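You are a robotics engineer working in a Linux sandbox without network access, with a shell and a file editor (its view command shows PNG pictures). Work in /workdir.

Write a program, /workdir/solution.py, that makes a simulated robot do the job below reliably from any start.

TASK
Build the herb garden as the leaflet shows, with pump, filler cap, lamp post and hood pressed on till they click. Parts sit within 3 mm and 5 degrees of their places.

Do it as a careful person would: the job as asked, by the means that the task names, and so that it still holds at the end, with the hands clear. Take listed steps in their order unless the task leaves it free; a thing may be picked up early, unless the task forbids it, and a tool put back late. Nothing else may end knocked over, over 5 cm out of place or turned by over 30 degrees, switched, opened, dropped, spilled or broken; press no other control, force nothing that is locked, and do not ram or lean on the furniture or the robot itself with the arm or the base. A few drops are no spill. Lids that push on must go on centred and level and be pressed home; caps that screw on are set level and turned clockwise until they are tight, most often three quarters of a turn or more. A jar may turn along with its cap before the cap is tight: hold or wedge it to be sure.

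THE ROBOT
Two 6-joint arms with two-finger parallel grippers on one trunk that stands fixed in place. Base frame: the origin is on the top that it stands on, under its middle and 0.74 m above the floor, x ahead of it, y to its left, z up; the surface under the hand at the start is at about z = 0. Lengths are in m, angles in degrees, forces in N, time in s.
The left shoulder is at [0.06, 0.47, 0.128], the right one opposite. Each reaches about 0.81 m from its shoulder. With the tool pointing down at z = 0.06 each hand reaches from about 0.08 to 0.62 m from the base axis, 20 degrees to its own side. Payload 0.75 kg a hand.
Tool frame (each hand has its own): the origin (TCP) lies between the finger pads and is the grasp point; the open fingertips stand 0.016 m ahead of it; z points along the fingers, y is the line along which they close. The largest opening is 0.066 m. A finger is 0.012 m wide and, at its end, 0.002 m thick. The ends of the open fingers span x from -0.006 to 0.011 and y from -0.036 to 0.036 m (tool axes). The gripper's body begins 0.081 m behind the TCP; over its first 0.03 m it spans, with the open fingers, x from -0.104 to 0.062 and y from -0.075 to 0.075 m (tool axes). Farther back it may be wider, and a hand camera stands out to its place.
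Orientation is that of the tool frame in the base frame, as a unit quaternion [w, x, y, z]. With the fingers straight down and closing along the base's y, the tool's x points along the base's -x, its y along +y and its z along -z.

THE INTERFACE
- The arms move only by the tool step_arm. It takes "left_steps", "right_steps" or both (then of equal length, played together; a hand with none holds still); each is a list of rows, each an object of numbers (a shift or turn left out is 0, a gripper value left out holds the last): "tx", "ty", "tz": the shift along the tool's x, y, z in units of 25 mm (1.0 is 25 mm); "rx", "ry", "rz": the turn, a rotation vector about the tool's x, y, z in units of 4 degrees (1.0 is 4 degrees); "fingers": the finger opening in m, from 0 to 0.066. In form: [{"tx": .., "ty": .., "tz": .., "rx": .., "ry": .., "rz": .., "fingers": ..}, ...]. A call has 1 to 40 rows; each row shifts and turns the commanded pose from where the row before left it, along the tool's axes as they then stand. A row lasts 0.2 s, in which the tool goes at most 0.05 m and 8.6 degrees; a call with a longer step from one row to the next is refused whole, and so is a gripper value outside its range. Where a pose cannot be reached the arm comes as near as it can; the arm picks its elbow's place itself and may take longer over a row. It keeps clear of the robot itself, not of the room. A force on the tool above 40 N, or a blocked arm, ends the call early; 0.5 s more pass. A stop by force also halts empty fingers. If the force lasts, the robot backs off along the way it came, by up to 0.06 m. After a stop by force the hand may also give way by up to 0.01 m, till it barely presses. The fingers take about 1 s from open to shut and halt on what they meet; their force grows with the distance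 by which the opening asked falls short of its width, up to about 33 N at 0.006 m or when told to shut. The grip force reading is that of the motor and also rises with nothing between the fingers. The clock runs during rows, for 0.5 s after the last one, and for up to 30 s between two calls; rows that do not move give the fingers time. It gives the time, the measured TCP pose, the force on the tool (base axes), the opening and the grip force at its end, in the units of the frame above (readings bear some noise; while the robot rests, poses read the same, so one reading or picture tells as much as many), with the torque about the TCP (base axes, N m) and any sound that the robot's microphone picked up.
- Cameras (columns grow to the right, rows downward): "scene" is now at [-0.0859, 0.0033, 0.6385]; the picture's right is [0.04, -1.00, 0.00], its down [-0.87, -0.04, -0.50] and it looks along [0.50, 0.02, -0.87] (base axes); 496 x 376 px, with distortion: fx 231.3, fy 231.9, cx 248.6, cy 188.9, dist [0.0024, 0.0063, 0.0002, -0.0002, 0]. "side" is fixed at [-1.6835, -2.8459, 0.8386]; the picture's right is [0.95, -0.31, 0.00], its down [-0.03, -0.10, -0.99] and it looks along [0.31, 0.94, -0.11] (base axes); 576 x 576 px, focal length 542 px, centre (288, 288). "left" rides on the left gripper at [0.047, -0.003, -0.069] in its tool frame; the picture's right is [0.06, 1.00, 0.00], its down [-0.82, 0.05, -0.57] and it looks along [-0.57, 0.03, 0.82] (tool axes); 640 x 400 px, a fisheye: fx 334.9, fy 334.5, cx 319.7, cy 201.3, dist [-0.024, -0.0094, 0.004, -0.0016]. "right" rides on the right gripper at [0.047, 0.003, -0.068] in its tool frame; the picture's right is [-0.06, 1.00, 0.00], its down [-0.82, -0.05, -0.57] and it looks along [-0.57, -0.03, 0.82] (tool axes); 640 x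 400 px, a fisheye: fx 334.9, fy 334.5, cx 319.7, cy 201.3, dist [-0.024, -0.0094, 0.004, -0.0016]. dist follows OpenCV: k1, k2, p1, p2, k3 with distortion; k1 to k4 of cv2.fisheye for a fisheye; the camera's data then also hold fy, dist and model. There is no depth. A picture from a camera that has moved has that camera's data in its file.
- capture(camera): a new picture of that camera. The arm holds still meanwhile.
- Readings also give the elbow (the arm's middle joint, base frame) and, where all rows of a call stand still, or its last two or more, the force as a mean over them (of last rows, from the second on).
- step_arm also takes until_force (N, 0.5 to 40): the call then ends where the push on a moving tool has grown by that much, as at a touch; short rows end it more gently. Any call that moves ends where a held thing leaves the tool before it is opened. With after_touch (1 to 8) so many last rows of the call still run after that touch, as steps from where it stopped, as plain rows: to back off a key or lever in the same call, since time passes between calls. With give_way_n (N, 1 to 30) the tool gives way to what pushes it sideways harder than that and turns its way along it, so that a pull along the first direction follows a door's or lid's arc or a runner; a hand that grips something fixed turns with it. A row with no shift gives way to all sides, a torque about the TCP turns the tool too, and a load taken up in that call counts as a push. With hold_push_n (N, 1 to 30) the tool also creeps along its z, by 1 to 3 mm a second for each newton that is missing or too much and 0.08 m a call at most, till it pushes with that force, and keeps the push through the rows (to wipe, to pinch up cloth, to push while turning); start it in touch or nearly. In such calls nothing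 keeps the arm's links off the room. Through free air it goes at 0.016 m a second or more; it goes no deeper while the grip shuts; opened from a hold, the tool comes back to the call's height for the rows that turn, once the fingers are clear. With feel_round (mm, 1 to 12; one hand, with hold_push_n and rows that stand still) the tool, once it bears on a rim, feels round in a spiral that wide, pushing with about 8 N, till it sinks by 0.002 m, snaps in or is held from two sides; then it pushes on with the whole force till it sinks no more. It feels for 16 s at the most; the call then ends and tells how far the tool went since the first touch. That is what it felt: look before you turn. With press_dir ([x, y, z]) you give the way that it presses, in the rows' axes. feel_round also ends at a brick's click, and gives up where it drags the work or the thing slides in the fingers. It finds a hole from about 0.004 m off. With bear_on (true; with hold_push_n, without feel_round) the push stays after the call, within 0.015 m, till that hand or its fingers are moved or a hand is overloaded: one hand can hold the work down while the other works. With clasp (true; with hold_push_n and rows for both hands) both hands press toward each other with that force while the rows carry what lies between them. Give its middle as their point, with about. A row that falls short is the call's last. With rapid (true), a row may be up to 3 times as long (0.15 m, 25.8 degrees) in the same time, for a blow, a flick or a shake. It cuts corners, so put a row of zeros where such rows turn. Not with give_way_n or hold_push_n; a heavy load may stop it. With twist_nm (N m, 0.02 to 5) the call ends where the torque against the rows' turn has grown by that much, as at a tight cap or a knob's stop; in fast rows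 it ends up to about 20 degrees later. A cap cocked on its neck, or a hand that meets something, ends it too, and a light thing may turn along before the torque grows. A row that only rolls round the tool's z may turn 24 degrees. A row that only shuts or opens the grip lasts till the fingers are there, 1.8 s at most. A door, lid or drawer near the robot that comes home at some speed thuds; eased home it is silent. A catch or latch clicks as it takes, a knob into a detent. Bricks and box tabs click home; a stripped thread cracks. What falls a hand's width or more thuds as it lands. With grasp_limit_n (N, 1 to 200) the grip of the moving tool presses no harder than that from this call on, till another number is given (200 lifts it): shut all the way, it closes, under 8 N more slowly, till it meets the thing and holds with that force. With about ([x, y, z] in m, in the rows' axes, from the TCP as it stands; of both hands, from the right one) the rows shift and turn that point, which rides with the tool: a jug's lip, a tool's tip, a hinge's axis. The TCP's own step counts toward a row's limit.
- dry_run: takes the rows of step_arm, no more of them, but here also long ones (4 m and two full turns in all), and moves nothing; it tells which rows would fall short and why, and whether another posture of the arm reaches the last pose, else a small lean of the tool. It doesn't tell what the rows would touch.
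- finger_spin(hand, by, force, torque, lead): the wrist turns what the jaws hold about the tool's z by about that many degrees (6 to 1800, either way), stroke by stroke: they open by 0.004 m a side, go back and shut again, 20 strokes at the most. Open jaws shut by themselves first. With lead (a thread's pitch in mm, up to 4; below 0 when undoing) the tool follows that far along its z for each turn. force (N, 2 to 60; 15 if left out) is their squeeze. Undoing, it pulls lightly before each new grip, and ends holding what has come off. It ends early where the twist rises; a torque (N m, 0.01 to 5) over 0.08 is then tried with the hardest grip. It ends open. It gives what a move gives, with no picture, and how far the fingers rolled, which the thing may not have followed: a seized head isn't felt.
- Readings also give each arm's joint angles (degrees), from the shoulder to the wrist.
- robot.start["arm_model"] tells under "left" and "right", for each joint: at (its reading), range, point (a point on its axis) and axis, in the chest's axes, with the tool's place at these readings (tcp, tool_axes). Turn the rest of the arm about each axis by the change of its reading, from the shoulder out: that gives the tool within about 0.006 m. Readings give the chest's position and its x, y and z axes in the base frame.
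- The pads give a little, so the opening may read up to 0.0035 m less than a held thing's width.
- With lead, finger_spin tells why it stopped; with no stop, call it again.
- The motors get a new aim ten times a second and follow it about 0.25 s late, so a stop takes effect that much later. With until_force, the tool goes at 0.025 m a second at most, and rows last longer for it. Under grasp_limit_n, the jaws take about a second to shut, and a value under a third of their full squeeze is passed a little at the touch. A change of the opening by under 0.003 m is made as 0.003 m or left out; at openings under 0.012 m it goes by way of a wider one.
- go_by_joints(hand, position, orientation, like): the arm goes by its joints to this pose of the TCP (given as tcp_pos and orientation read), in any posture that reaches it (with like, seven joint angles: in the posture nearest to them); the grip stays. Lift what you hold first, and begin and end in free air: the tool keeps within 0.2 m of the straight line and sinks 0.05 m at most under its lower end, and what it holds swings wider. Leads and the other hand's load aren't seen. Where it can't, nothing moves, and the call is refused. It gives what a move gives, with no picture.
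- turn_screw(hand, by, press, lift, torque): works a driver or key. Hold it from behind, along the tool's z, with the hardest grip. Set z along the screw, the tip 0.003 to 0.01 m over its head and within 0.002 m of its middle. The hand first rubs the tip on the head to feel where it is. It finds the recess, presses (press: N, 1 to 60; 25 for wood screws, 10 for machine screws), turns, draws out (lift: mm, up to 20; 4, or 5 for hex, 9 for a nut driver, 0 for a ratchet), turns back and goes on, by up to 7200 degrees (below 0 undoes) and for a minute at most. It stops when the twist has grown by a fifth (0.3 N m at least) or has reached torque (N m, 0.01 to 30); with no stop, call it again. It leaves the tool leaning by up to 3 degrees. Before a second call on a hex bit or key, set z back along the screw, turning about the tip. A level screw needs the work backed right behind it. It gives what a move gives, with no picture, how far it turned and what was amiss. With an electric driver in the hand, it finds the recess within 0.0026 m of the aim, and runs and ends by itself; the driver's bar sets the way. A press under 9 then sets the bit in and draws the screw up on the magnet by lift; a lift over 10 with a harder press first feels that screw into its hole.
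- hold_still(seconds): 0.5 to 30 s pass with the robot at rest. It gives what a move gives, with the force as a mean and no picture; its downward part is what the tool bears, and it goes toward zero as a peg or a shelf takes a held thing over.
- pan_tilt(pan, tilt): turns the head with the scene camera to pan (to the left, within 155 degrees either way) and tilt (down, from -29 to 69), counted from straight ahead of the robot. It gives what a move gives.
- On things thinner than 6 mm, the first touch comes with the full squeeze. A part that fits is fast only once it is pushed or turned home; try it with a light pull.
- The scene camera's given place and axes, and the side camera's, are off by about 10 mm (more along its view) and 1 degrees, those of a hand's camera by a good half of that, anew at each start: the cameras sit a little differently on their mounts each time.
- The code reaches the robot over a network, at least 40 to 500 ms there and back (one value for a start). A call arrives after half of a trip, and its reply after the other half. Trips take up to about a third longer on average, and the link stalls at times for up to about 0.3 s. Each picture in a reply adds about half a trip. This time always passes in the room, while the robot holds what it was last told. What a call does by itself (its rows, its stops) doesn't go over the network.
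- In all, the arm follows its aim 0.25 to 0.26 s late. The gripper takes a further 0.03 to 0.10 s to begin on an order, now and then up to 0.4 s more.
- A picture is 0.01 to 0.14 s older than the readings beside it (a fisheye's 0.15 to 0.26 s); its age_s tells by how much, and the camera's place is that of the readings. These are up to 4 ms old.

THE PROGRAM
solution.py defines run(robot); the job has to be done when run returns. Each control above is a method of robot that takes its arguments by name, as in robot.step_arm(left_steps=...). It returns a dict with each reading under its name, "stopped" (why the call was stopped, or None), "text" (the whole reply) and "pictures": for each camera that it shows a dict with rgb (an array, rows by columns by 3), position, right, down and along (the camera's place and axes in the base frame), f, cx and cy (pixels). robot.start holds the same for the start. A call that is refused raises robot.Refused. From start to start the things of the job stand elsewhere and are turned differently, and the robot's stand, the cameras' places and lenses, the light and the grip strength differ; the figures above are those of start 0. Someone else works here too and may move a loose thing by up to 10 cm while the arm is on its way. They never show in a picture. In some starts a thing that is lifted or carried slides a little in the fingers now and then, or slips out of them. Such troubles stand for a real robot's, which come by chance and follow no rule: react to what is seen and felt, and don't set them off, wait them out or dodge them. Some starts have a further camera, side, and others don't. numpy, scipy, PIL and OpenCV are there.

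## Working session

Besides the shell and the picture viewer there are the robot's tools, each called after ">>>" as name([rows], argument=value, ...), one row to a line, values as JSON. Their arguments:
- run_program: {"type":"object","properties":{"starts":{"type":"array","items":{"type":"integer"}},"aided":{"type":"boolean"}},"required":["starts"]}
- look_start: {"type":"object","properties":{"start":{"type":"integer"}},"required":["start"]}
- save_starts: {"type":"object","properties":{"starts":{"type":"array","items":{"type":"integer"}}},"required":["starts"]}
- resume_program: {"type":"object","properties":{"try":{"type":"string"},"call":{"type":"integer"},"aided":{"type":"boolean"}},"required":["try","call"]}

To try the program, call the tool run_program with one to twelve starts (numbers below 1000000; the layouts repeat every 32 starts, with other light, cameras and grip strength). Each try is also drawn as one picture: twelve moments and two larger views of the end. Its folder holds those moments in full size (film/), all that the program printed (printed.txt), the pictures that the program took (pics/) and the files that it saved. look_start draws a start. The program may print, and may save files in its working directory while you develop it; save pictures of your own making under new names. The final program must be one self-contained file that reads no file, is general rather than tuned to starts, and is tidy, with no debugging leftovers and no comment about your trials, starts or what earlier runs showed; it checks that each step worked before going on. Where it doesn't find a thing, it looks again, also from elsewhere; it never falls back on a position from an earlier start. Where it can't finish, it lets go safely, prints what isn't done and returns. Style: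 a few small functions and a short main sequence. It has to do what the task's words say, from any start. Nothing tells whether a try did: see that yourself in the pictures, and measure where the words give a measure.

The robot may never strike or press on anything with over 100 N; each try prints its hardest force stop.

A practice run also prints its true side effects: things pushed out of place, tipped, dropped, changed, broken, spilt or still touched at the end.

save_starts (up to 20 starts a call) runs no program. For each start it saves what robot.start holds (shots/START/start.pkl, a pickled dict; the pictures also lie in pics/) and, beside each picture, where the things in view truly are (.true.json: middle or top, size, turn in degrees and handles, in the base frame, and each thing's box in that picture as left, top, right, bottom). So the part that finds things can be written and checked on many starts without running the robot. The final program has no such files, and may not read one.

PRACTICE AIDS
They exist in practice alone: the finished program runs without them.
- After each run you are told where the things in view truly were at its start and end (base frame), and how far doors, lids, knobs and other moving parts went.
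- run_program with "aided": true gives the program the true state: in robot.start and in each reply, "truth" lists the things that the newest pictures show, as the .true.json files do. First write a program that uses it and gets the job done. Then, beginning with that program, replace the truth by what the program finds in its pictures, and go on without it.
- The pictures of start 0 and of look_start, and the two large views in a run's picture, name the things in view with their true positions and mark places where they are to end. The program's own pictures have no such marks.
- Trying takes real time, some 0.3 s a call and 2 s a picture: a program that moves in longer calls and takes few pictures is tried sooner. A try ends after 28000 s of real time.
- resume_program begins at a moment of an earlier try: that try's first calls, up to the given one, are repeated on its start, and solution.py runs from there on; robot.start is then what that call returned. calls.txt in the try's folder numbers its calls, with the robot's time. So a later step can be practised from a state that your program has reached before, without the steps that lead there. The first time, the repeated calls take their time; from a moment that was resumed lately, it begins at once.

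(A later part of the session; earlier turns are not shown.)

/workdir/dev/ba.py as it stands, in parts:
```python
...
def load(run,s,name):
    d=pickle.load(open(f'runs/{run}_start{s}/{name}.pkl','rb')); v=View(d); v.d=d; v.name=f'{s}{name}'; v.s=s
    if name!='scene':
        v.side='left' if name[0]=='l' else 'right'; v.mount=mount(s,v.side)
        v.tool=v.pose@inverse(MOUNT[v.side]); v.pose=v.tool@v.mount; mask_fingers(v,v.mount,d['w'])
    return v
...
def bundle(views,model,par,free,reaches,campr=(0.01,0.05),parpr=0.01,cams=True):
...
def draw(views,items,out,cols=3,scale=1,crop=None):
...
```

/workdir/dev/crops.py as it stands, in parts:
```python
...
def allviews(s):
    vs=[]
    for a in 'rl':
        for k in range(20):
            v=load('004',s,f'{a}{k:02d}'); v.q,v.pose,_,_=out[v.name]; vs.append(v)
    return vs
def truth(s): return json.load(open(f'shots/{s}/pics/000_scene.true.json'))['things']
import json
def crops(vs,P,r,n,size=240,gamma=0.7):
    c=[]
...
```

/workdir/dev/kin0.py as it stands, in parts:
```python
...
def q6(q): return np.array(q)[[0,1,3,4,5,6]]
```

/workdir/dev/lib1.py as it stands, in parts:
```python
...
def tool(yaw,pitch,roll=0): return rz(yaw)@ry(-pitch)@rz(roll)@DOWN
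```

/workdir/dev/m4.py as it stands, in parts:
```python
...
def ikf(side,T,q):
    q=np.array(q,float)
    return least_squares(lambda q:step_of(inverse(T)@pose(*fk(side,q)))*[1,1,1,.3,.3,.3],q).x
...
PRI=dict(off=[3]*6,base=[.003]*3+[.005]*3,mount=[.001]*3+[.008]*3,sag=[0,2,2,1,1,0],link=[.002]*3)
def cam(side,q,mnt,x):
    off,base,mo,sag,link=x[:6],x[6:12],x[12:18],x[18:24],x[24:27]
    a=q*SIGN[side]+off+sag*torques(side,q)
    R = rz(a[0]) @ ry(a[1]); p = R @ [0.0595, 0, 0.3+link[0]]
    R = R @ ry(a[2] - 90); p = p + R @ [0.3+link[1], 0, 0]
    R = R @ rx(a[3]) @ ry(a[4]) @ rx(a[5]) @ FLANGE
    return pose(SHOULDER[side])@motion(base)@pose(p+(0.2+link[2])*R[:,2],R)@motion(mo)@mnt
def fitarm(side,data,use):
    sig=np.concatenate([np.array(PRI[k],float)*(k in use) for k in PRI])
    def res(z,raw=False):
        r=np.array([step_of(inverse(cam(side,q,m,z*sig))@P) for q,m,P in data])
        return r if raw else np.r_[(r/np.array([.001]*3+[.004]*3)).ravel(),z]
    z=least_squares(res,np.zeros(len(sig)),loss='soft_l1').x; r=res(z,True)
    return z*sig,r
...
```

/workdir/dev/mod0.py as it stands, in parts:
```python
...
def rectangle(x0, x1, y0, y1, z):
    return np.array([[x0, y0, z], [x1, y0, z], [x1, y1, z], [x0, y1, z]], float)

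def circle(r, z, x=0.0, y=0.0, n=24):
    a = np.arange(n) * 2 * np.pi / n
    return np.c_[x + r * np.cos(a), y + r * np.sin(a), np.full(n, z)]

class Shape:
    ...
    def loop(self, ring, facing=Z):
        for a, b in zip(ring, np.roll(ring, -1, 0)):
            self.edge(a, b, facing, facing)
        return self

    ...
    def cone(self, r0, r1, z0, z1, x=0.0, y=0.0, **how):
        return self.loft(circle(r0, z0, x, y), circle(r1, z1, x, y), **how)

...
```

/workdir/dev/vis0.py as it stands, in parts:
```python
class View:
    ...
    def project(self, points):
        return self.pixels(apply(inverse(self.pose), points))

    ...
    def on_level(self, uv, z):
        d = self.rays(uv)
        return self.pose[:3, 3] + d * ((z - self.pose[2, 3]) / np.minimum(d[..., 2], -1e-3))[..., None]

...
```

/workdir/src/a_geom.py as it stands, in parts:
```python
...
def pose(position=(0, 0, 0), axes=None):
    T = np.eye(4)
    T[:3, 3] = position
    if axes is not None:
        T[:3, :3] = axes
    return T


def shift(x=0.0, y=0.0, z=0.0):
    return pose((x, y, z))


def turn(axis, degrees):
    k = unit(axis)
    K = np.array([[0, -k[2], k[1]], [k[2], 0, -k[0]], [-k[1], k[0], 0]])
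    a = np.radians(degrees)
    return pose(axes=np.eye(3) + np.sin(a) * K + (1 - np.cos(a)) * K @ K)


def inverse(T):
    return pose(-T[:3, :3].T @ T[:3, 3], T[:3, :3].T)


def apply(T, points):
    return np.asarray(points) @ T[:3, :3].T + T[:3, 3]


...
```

View /workdir/tmp/a.png

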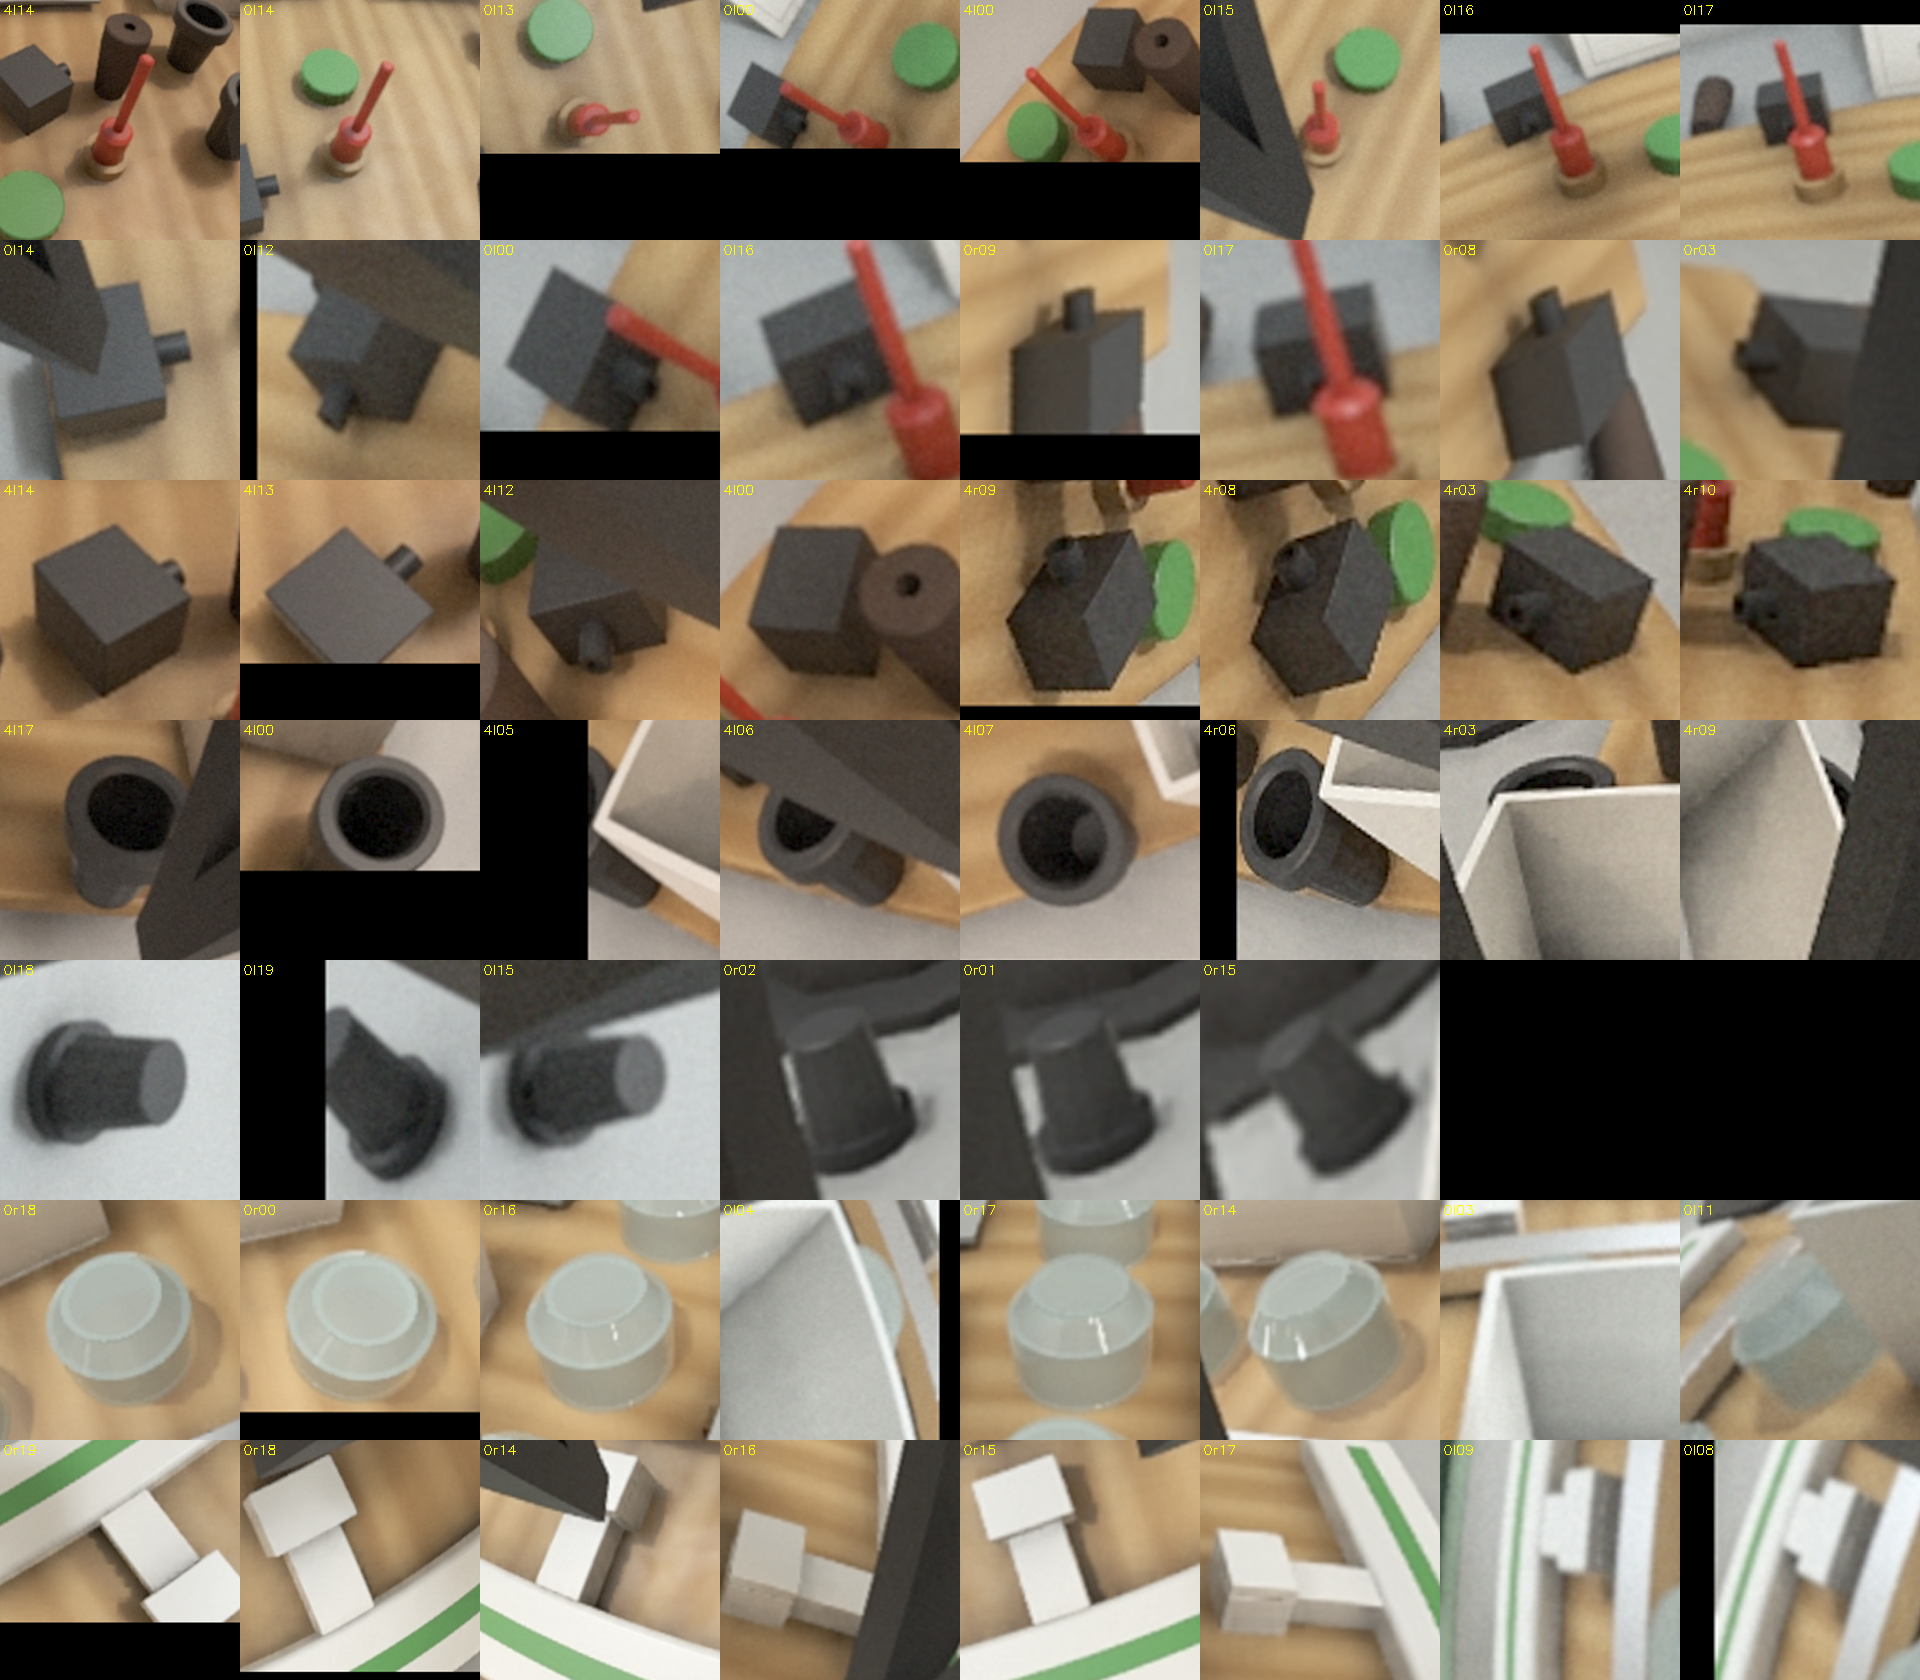

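```bash
cd /workdir; cat > dev/m6.py <<'EOF'
__name__='x'
exec(open('dev/crops.py').read())
def G(p): return type('o',(),{k:v/1000 for k,v in p.items()})
def pot(g): return Shape(.002).cone(g.pr0,g.pr1,0,g.ph-g.pf).cone(g.pr2,g.pr2,g.ph-g.pf,g.ph).loop(circle(g.pri,g.ph))
def plug(g): return Shape(.002).cone(g.gr0,g.gr1,0,g.gh).loop(circle(g.gri,g.gh,n=8))
def cap(g): return Shape(.002).cone(g.cr,g.cr,0,g.ch)
def flo(g): return Shape(.002).cone(g.fr,g.fr,0,g.fh).cone(g.fs,g.fs,g.fh,g.ft,drawn='sh').cone(g.wr,g.wr,0,g.wh,drawn='hs')
def pump(g): return Shape(.002).box(-g.mx,g.mx,-g.my,g.my,-.023,-.023+g.mh).cone(g.mr,g.mr,-.023+g.mh,g.mt,g.mnx,g.mny)
def dome(g): return Shape(.002).cone(g.dr0,g.dr1,0,g.dh1).cone(g.dr1,g.dr2,g.dh1,g.dh,drawn='hs')
par=dict(pr0=14.5,pr1=18.5,pr2=23.5,ph=51,pf=6,pri=16,gr0=11,gr1=14.5,gh=58,gri=3,cr=19.5,ch=14,fr=9,fh=28,fs=3,ft=88,wr=13,wh=8,mx=20,my=15,mh=36,mr=5,mt=23,mnx=0,mny=0,dr0=27,dr1=27,dr2=18,dh1=28,dh=40)
B={'net pot':pot,'seed plug':plug,'filler cap':cap,'level float':flo,'water pump':pump,'seedling dome':dome}
def place(t):
    c=np.array(t['centre'])
    if t['name']=='water pump': return pose(c)@turn(Z,t['yaw'])@turn(X,90)
    if t['tilt']==0: return pose([c[0],c[1],0.016])
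    if t['tilt']==180: return pose([c[0],c[1],0.051])@turn(X,180)
_,_,_=0,0,0
exec(open('dev/m2.py').read().split("def model")[1].join(["def tankmodel",""]).split("if __name__")[0])
tp=pickle.load(open('tmp/m5.pkl','rb'))[0]; tk=tankmodel(tp)[:1]
for sh,T in tk: sh.sharp[:]=False; sh.edges=sh.edges[:1]; sh.sharp=sh.sharp[:1]
for s in (4,16,0):
    vs=[v for v in allviews(s) if v.name[-3:] in ['l00','l12','l13','l14','l15','l16','l17','l18','l19','l07','l05','r00','r14','r15','r16','r17','r18','r13','r08','r09','r03']]
    if s==4: vs=[v for v in vs if v.side=='left']
    th=[t for t in truth(s) if t['name'] in B and place(t) is not None]
    def model(p):
        g=G(p); sh={k:f(g) for k,f in B.items()}; import copy
        return [(copy.copy(sh[t['name']]),place(t)) for t in th]+tk
    free=[k for k in par if not (s==4 and k[0]=='d')]
    bundle(vs,model,par,free,[5,4,4,3,3,2,2],campr=(0.0003,0.001),parpr=0.002)
    if s==4: draw([v for v in vs if v.name[-3:] in('l14','l17')],model(par),'tmp/a.png',cols=1,scale=2)
EOF
time python3 dev/m6.py | tr -s ' '
```

```text
med 0.45 pr0=14.4 pr1=20.2 pr2=23.4 ph=49.8 pf=0.3 pri=16.5 gr0=11.1 gr1=14.8 gh=56.9 gri=4.0 cr=19.4 ch=13.4 fr=8.9 fh=33.7 fs=2.9 ft=87.2 wr=14.2 wh=11.7 mx=19.8 my=14.4 mh=33.8 mr=5.4 mt=22.7 mnx=-0.3 mny=-0.2
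med 0.32 pr0=14.2 pr1=23.2 pr2=23.4 ph=49.6 pf=-0.4 pri=16.1 gr0=11.2 gr1=14.7 gh=56.9 gri=4.1 cr=19.4 ch=12.9 fr=9.0 fh=33.5 fs=2.8 ft=86.6 wr=14.2 wh=11.4 mx=19.8 my=14.3 mh=34.2 mr=5.0 mt=23.8 mnx=0.5 mny=-1.4 dr0=26.2 dr1=27.0 dr2=18.0 dh1=28.1 dh=39.9
med 0.27 pr0=13.7 pr1=23.5 pr2=23.5 ph=50.0 pf=-0.2 pri=15.7 gr0=11.0 gr1=14.8 gh=57.2 gri=4.0 cr=19.5 ch=13.0 fr=8.9 fh=33.7 fs=2.8 ft=87.2 wr=14.0 wh=11.3 mx=19.7 my=14.5 mh=34.0 mr=5.2 mt=22.9 mnx=0.1 mny=-0.0 dr0=26.3 dr1=27.0 dr2=18.0 dh1=27.9 dh=39.6
real	0m56.078s
user	1m21.040s
sys	0m0.685s
```

View /workdir/tmp/a.png

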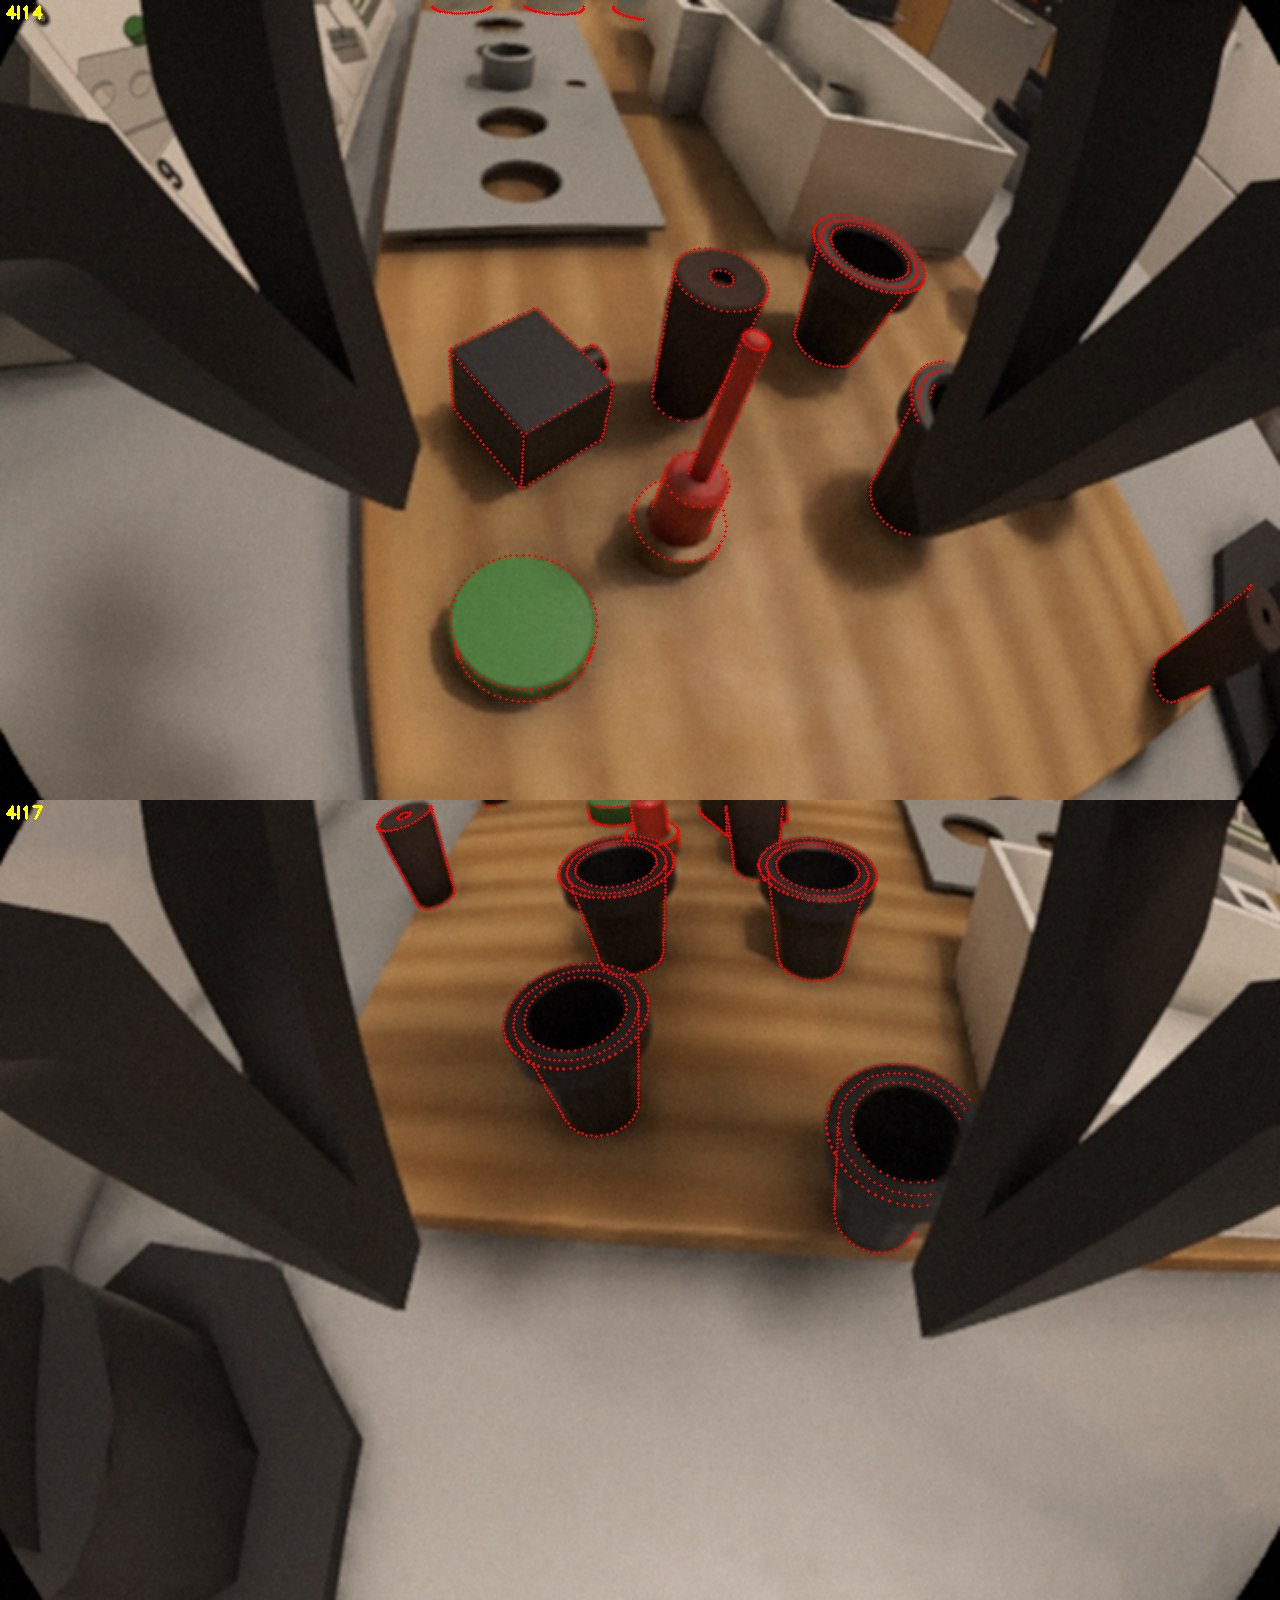

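```bash
cd /workdir; cat > dev/m7.py <<'EOF'
sys_argv=[]
import sys; sys.argv=sys.argv[:1]
exec(open('dev/m5.py').read())
tp,out,arms=pickle.load(open('tmp/m5.pkl','rb'))
sig=np.concatenate([np.array(PRI[k],float)*(k in ('off','mount','base','sag')) for k in PRI])
def loadp(run,s,n):
    v=load(run,s,n); v.pose=cam(v.side,ikf(v.side,v.tool,q6(v.d['q'])),v.mount,arms[s,v.side]*sig); return v
V={n:loadp('003',0,n) for n in ('r0','r1','r2','r3','r4')}
obs={'postfarL':dict(r0=(217,141),r2=(284,41)),'postfarR':dict(r0=(241,141),r2=(310,40)),'postnearL':dict(r2=(290,301),r3=(518,391)),'postnearR':dict(r2=(346,298),r3=(511,346)),
'tenR':dict(r3=(549,336),r2=(347,345)),'hoodfarL':dict(r0=(337,126),r1=(305,90)),'hoodfarR':dict(r0=(387,124),r1=(372,87)),'strL':dict(r0=(358,136),r1=(333,98)),'strR':dict(r0=(373,136),r1=(351,97)),
'blkfarR':dict(r0=(303,251),r1=(237,233),r3=(237,276)),'blknearR':dict(r0=(304,298),r1=(237,300),r3=(319,272)),'blknearL':dict(r0=(269,299),r1=(177,304),r3=(322,329)),
'armfar':dict(r0=(354,257),r1=(319,246),r3=(254,209)),'armnear':dict(r0=(355,286),r1=(321,294),r3=(300,207))}
for k,o in obs.items():
    r=least_squares(lambda P:np.concatenate([V[n].project(P)-(np.array([639,399])-u) for n,u in o.items()]),[.33,-.35,.03],x_scale=.01); print(k,(r.x*1000).round(1),np.abs(r.fun).max().round(1))
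print(V['r2'].on_level(np.array([639,399])-np.array([(559,295),(573,292),(541,321),(596,300)]),0.036)*1000)
EOF
python3 dev/m7.py
```

```text
postfarL [ 471.7 -263.8   34. ] 1.4
postfarR [ 468.7 -286.8   34.1] 1.2
postnearL [ 244.3 -263.4   33.7] 0.1
postnearR [ 243.5 -286.4   33.4] 1.3
tenR [ 222.4 -284.4   36.4] 0.8
hoodfarL [ 480.2 -376.    29.9] 1.4
hoodfarR [ 478.7 -424.3   30.7] 2.0
strL [ 466.9 -394.4   30.8] 2.0
strR [ 464.3 -406.9   33. ] 1.1
blkfarR [ 363.5 -337.    34.1] 1.6
blknearR [ 327.6 -336.8   33.6] 3.9
blknearL [ 327.5 -309.5   34.5] 2.5
armfar [ 356.5 -375.9   28.3] 1.2
armnear [ 332.4 -374.7   27.7] 1.9
[[ 223.7  -391.01   36.  ]
 [ 222.7  -401.4    36.  ]
 [ 214.2  -374.82   36.  ]
 [ 213.77 -416.95   36.  ]]
```

```bash
cd /workdir; cat > dev/m8.py <<'EOF'
exec(open('dev/m7.py').read().split("obs={")[0])
def G(p): return type('o',(),{k:v/1000 for k,v in p.items()})
par=dict(px0=243.5,px1=470,py=-275,pw=12,pz1=34,pz0=20,tx0=218,tw=10,tz1=32,tz0=22,hx=345,hl=135,hy=-400,hw=25,hz=30,sl=120,sw=6,by0=-337,by1=-309,bw=18,bz=35,aw=12,az=28,az0=17,bz0=16,hz0=16)
def model(p):
    g=G(p); a=Shape(.003).box(g.px0,g.px1,g.py-g.pw,g.py+g.pw,g.pz0,g.pz1).box(g.tx0,g.px0,g.py-g.tw,g.py+g.tw,g.tz0,g.tz1)
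    h=Shape(.003).box(g.hx-g.hl,g.hx+g.hl,g.hy-g.hw,g.hy+g.hw,g.hz0,g.hz).loop(rectangle(g.hx-g.sl,g.hx+g.sl,g.hy-g.sw,g.hy+g.sw,g.hz))
    h.box(g.hx-g.bw,g.hx+g.bw,g.by0,g.by1,g.bz0,g.bz).box(g.hx-g.aw,g.hx+g.aw,g.hy+g.hw,g.by0,g.az0,g.az)
    return [(a,shift()),(h,shift())]
vs=list(V.values())+[loadp('004',0,'r%d'%k) for k in (13,14,15,16,17,18,19)]
bundle(vs,model,par,list(par),[8,6,5,4,4,3,3,2,2],campr=(0.0003,0.001),parpr=0.002)
for v,n in zip(vs[:4],range(4)): pass
draw([vs[i] for i in (2,3,6,10)],model(par),'tmp/a.png',cols=2,scale=1.5)
# pot flange
exec(open('dev/m6.py').read().split("def G(p)")[1].split("for s in (4,16,0)")[0].join(["import json\ndef G(p)",""]).replace("exec(open('dev/m2.py')","#").replace("tp=pickle","#").replace("for sh,T in tk","#"))
def pot(g): return Shape(.002).cone(g.pr0,g.pr1,0,g.ph-g.pf,drawn='ls').cone(g.pr2,g.pr2,g.ph-g.pf,g.ph).loop(circle(g.pri,g.ph))
par=dict(pr0=14,pr1=18.5,pr2=23.5,ph=50.3,pf=9,pri=16,z0=16)
for s in (4,16):
    th=[t for t in json.load(open(f'shots/{s}/pics/000_scene.true.json'))['things'] if t['name']=='net pot']
    vs=[loadp('004',s,'l%02d'%k) for k in (0,13,14,15,16,17,18,19)]
    bundle(vs,lambda p:[(pot(G(p)),shift(*t['centre'][:2],p['z0']/1000)) for t in th],par,list(par),[3,2,2,2],campr=(0.0003,0.001),parpr=0.001)
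EOF
time python3 dev/m8.py | tr -s ' '
```

```text
med 0.25 px0=244.4 px1=469.8 py=-275.8 pw=11.8 pz1=34.6 pz0=21.3 tx0=219.5 tw=10.0 tz1=32.9 tz0=23.2 hx=344.3 hl=134.9 hy=-400.1 hw=24.8 hz=31.0 sl=121.7 sw=5.9 by0=-335.7 by1=-310.0 bw=18.0 bz=37.8 aw=12.0 az=29.7 az0=17.2 bz0=14.9 hz0=17.0
med 0.44 pr0=14.3 pr1=18.7 pr2=23.4 ph=50.4 pf=10.3 pri=16.4 z0=14.8
med 0.31 pr0=14.4 pr1=18.8 pr2=23.4 ph=50.2 pf=10.2 pri=16.4 z0=14.6
real	0m6.202s
user	0m6.090s
sys	0m0.296s
```

View /workdir/tmp/a.png

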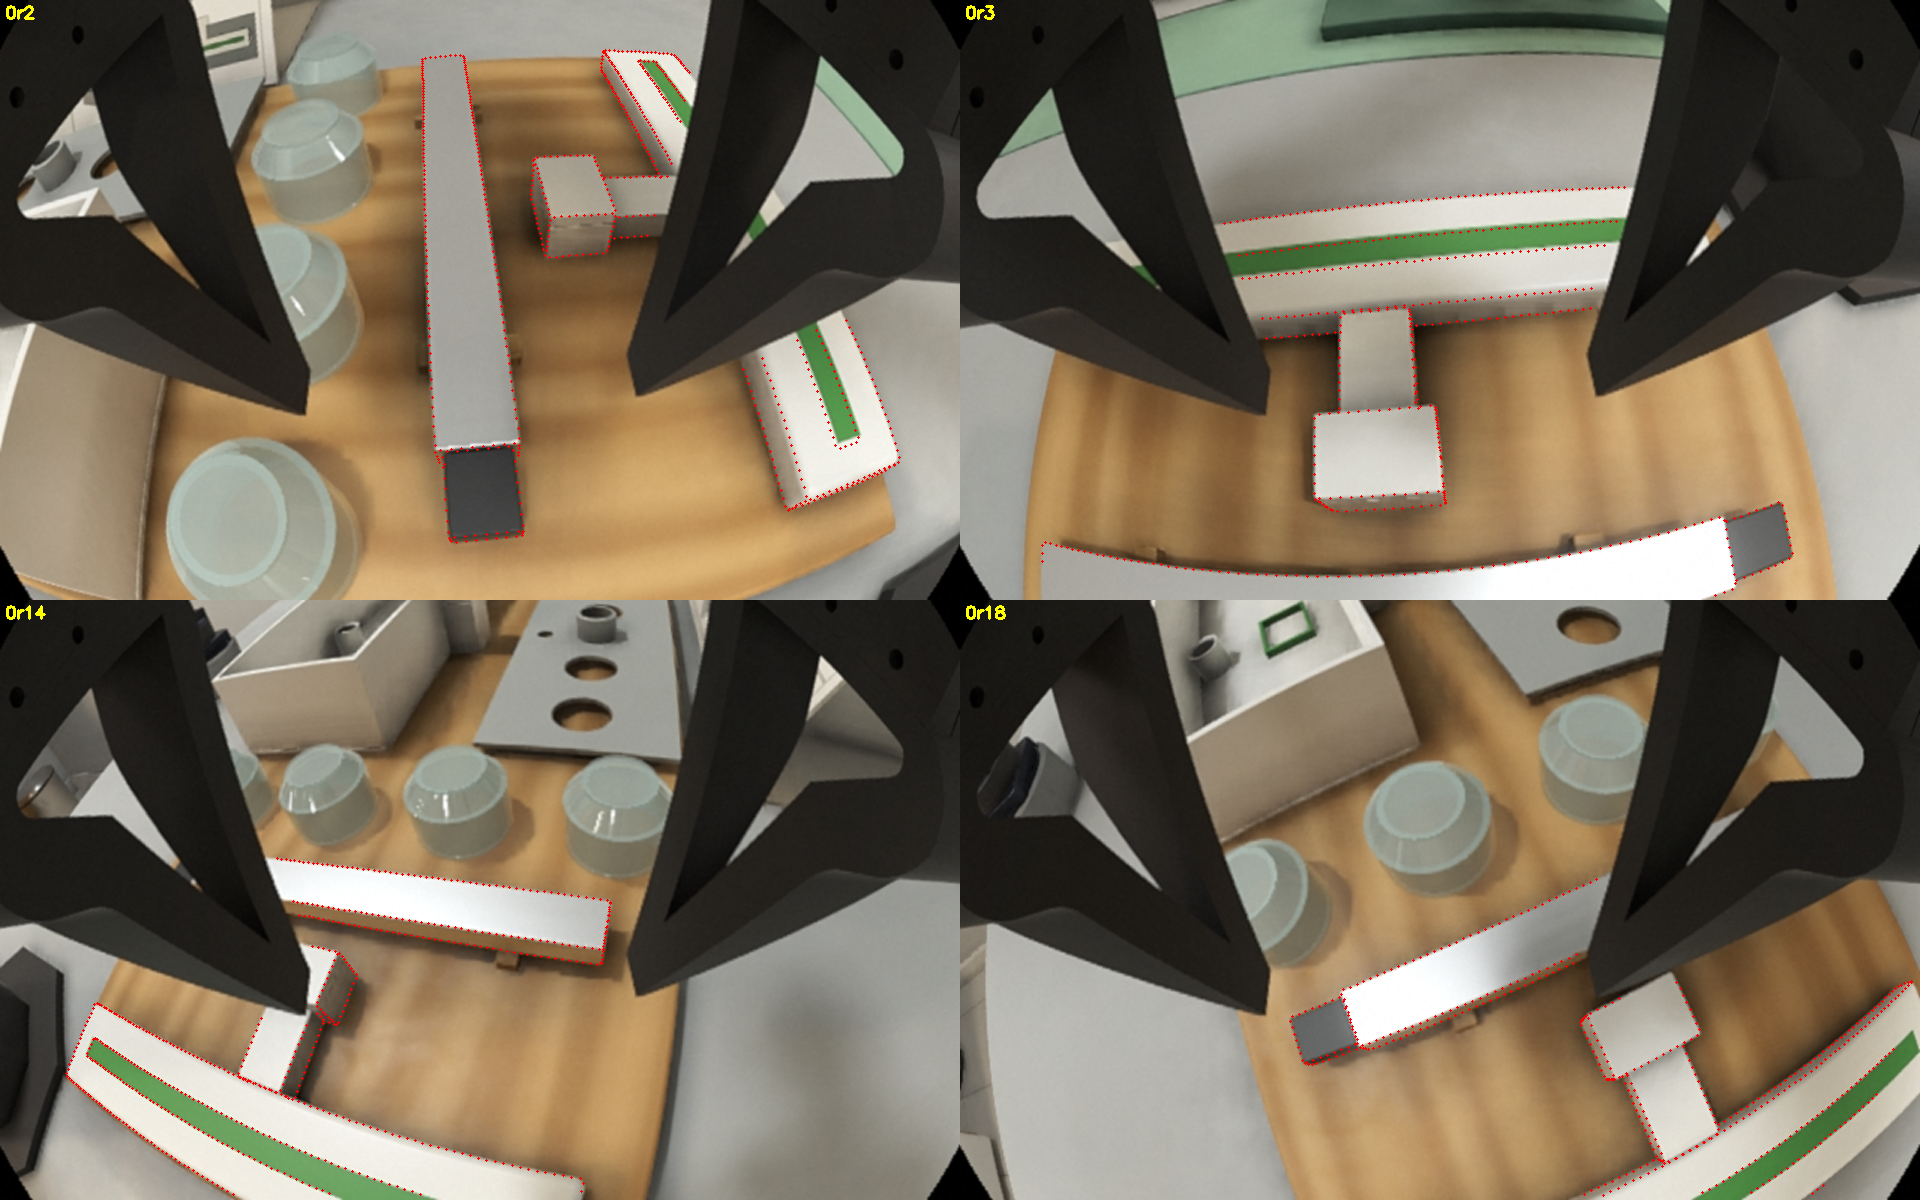

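```bash
cd /workdir
cat > dev/m9.py <<'EOF'
exec(open('dev/m7.py').read().split("V={")[0])
items=model(tp); R={m:[] for m in ('cam','tcp','q','tq','all')}
for s,a in ((0,'r'),(0,'l'),(4,'l'),(16,'r')):
    vs=[loadp('004',s,f'{a}{k:02d}') for k in range(14)]; side=vs[0].side
    sys.stdout=open('/dev/null','w'); bundle(vs,lambda p:items,tp,[],[3,2,2,2]); sys.stdout=sys.__stdout__
    if s==0: print([(apply(inverse(pose(v.d['p'],v.d['R'])),v.tool[:3,3])*1000).round(1).tolist() for v in vs])
    vs=[v for v in vs if v.q[0]>400]
    Q={'cam':[ikf(side,v.tool,q6(v.d['q'])) for v in vs],'tcp':[ikf(side,pose(v.d['p'],v.d['R']),q6(v.d['q'])) for v in vs],'q':[q6(v.d['q']) for v in vs]}
    Q['tq']=(np.array(Q['tcp'])+Q['q'])/2; Q['all']=(Q['tq']+Q['cam'])/2
    for m in R:
        x,r=fitarm(side,[(q,v.mount,v.pose) for q,v in zip(Q[m],vs)],('off','mount','base'))
        R[m]+=[(inverse(cam(side,q,v.mount,x)@inverse(v.mount))@v.pose@inverse(v.mount))[:3,3] for q,v in zip(Q[m],vs)]
for m in R: print(m,np.array(R[m]).std(0)*1000)
EOF
python3 dev/m9.py
```

```text
[[0.9, 0.5, -0.2], [0.7, 0.5, -0.1], [0.3, 0.5, 0.1], [0.5, 1.1, 0.6], [0.9, -0.6, 0.1], [0.7, -0.7, 0.0], [1.0, -0.5, 0.2], [0.7, 0.1, -0.2], [-0.5, 0.5, 0.1], [-1.1, 0.3, -0.2], [0.4, 0.7, 0.0], [-0.6, 0.7, 0.0], [0.8, -1.1, -0.4], [0.1, 0.9, -0.1]]
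[[-0.8, 0.8, 0.4], [-0.9, 1.1, 0.1], [-0.9, 1.2, -0.1], [-0.9, 1.0, 0.2], [-1.1, -0.5, 0.3], [-0.9, -0.4, -0.0], [-1.1, -0.7, -0.1], [-1.6, 0.1, -0.7], [1.3, 1.2, 0.4], [1.0, 0.9, 0.3], [-0.6, 1.2, 0.4], [0.2, 0.8, 0.8], [-0.8, -0.6, -0.2], [-0.6, 1.7, -0.3]]
cam [0.28 0.26 0.35]
tcp [0.31 0.29 0.29]
q [0.33 0.34 0.34]
tq [0.3 0.3 0.3]
all [0.28 0.27 0.3 ]
```

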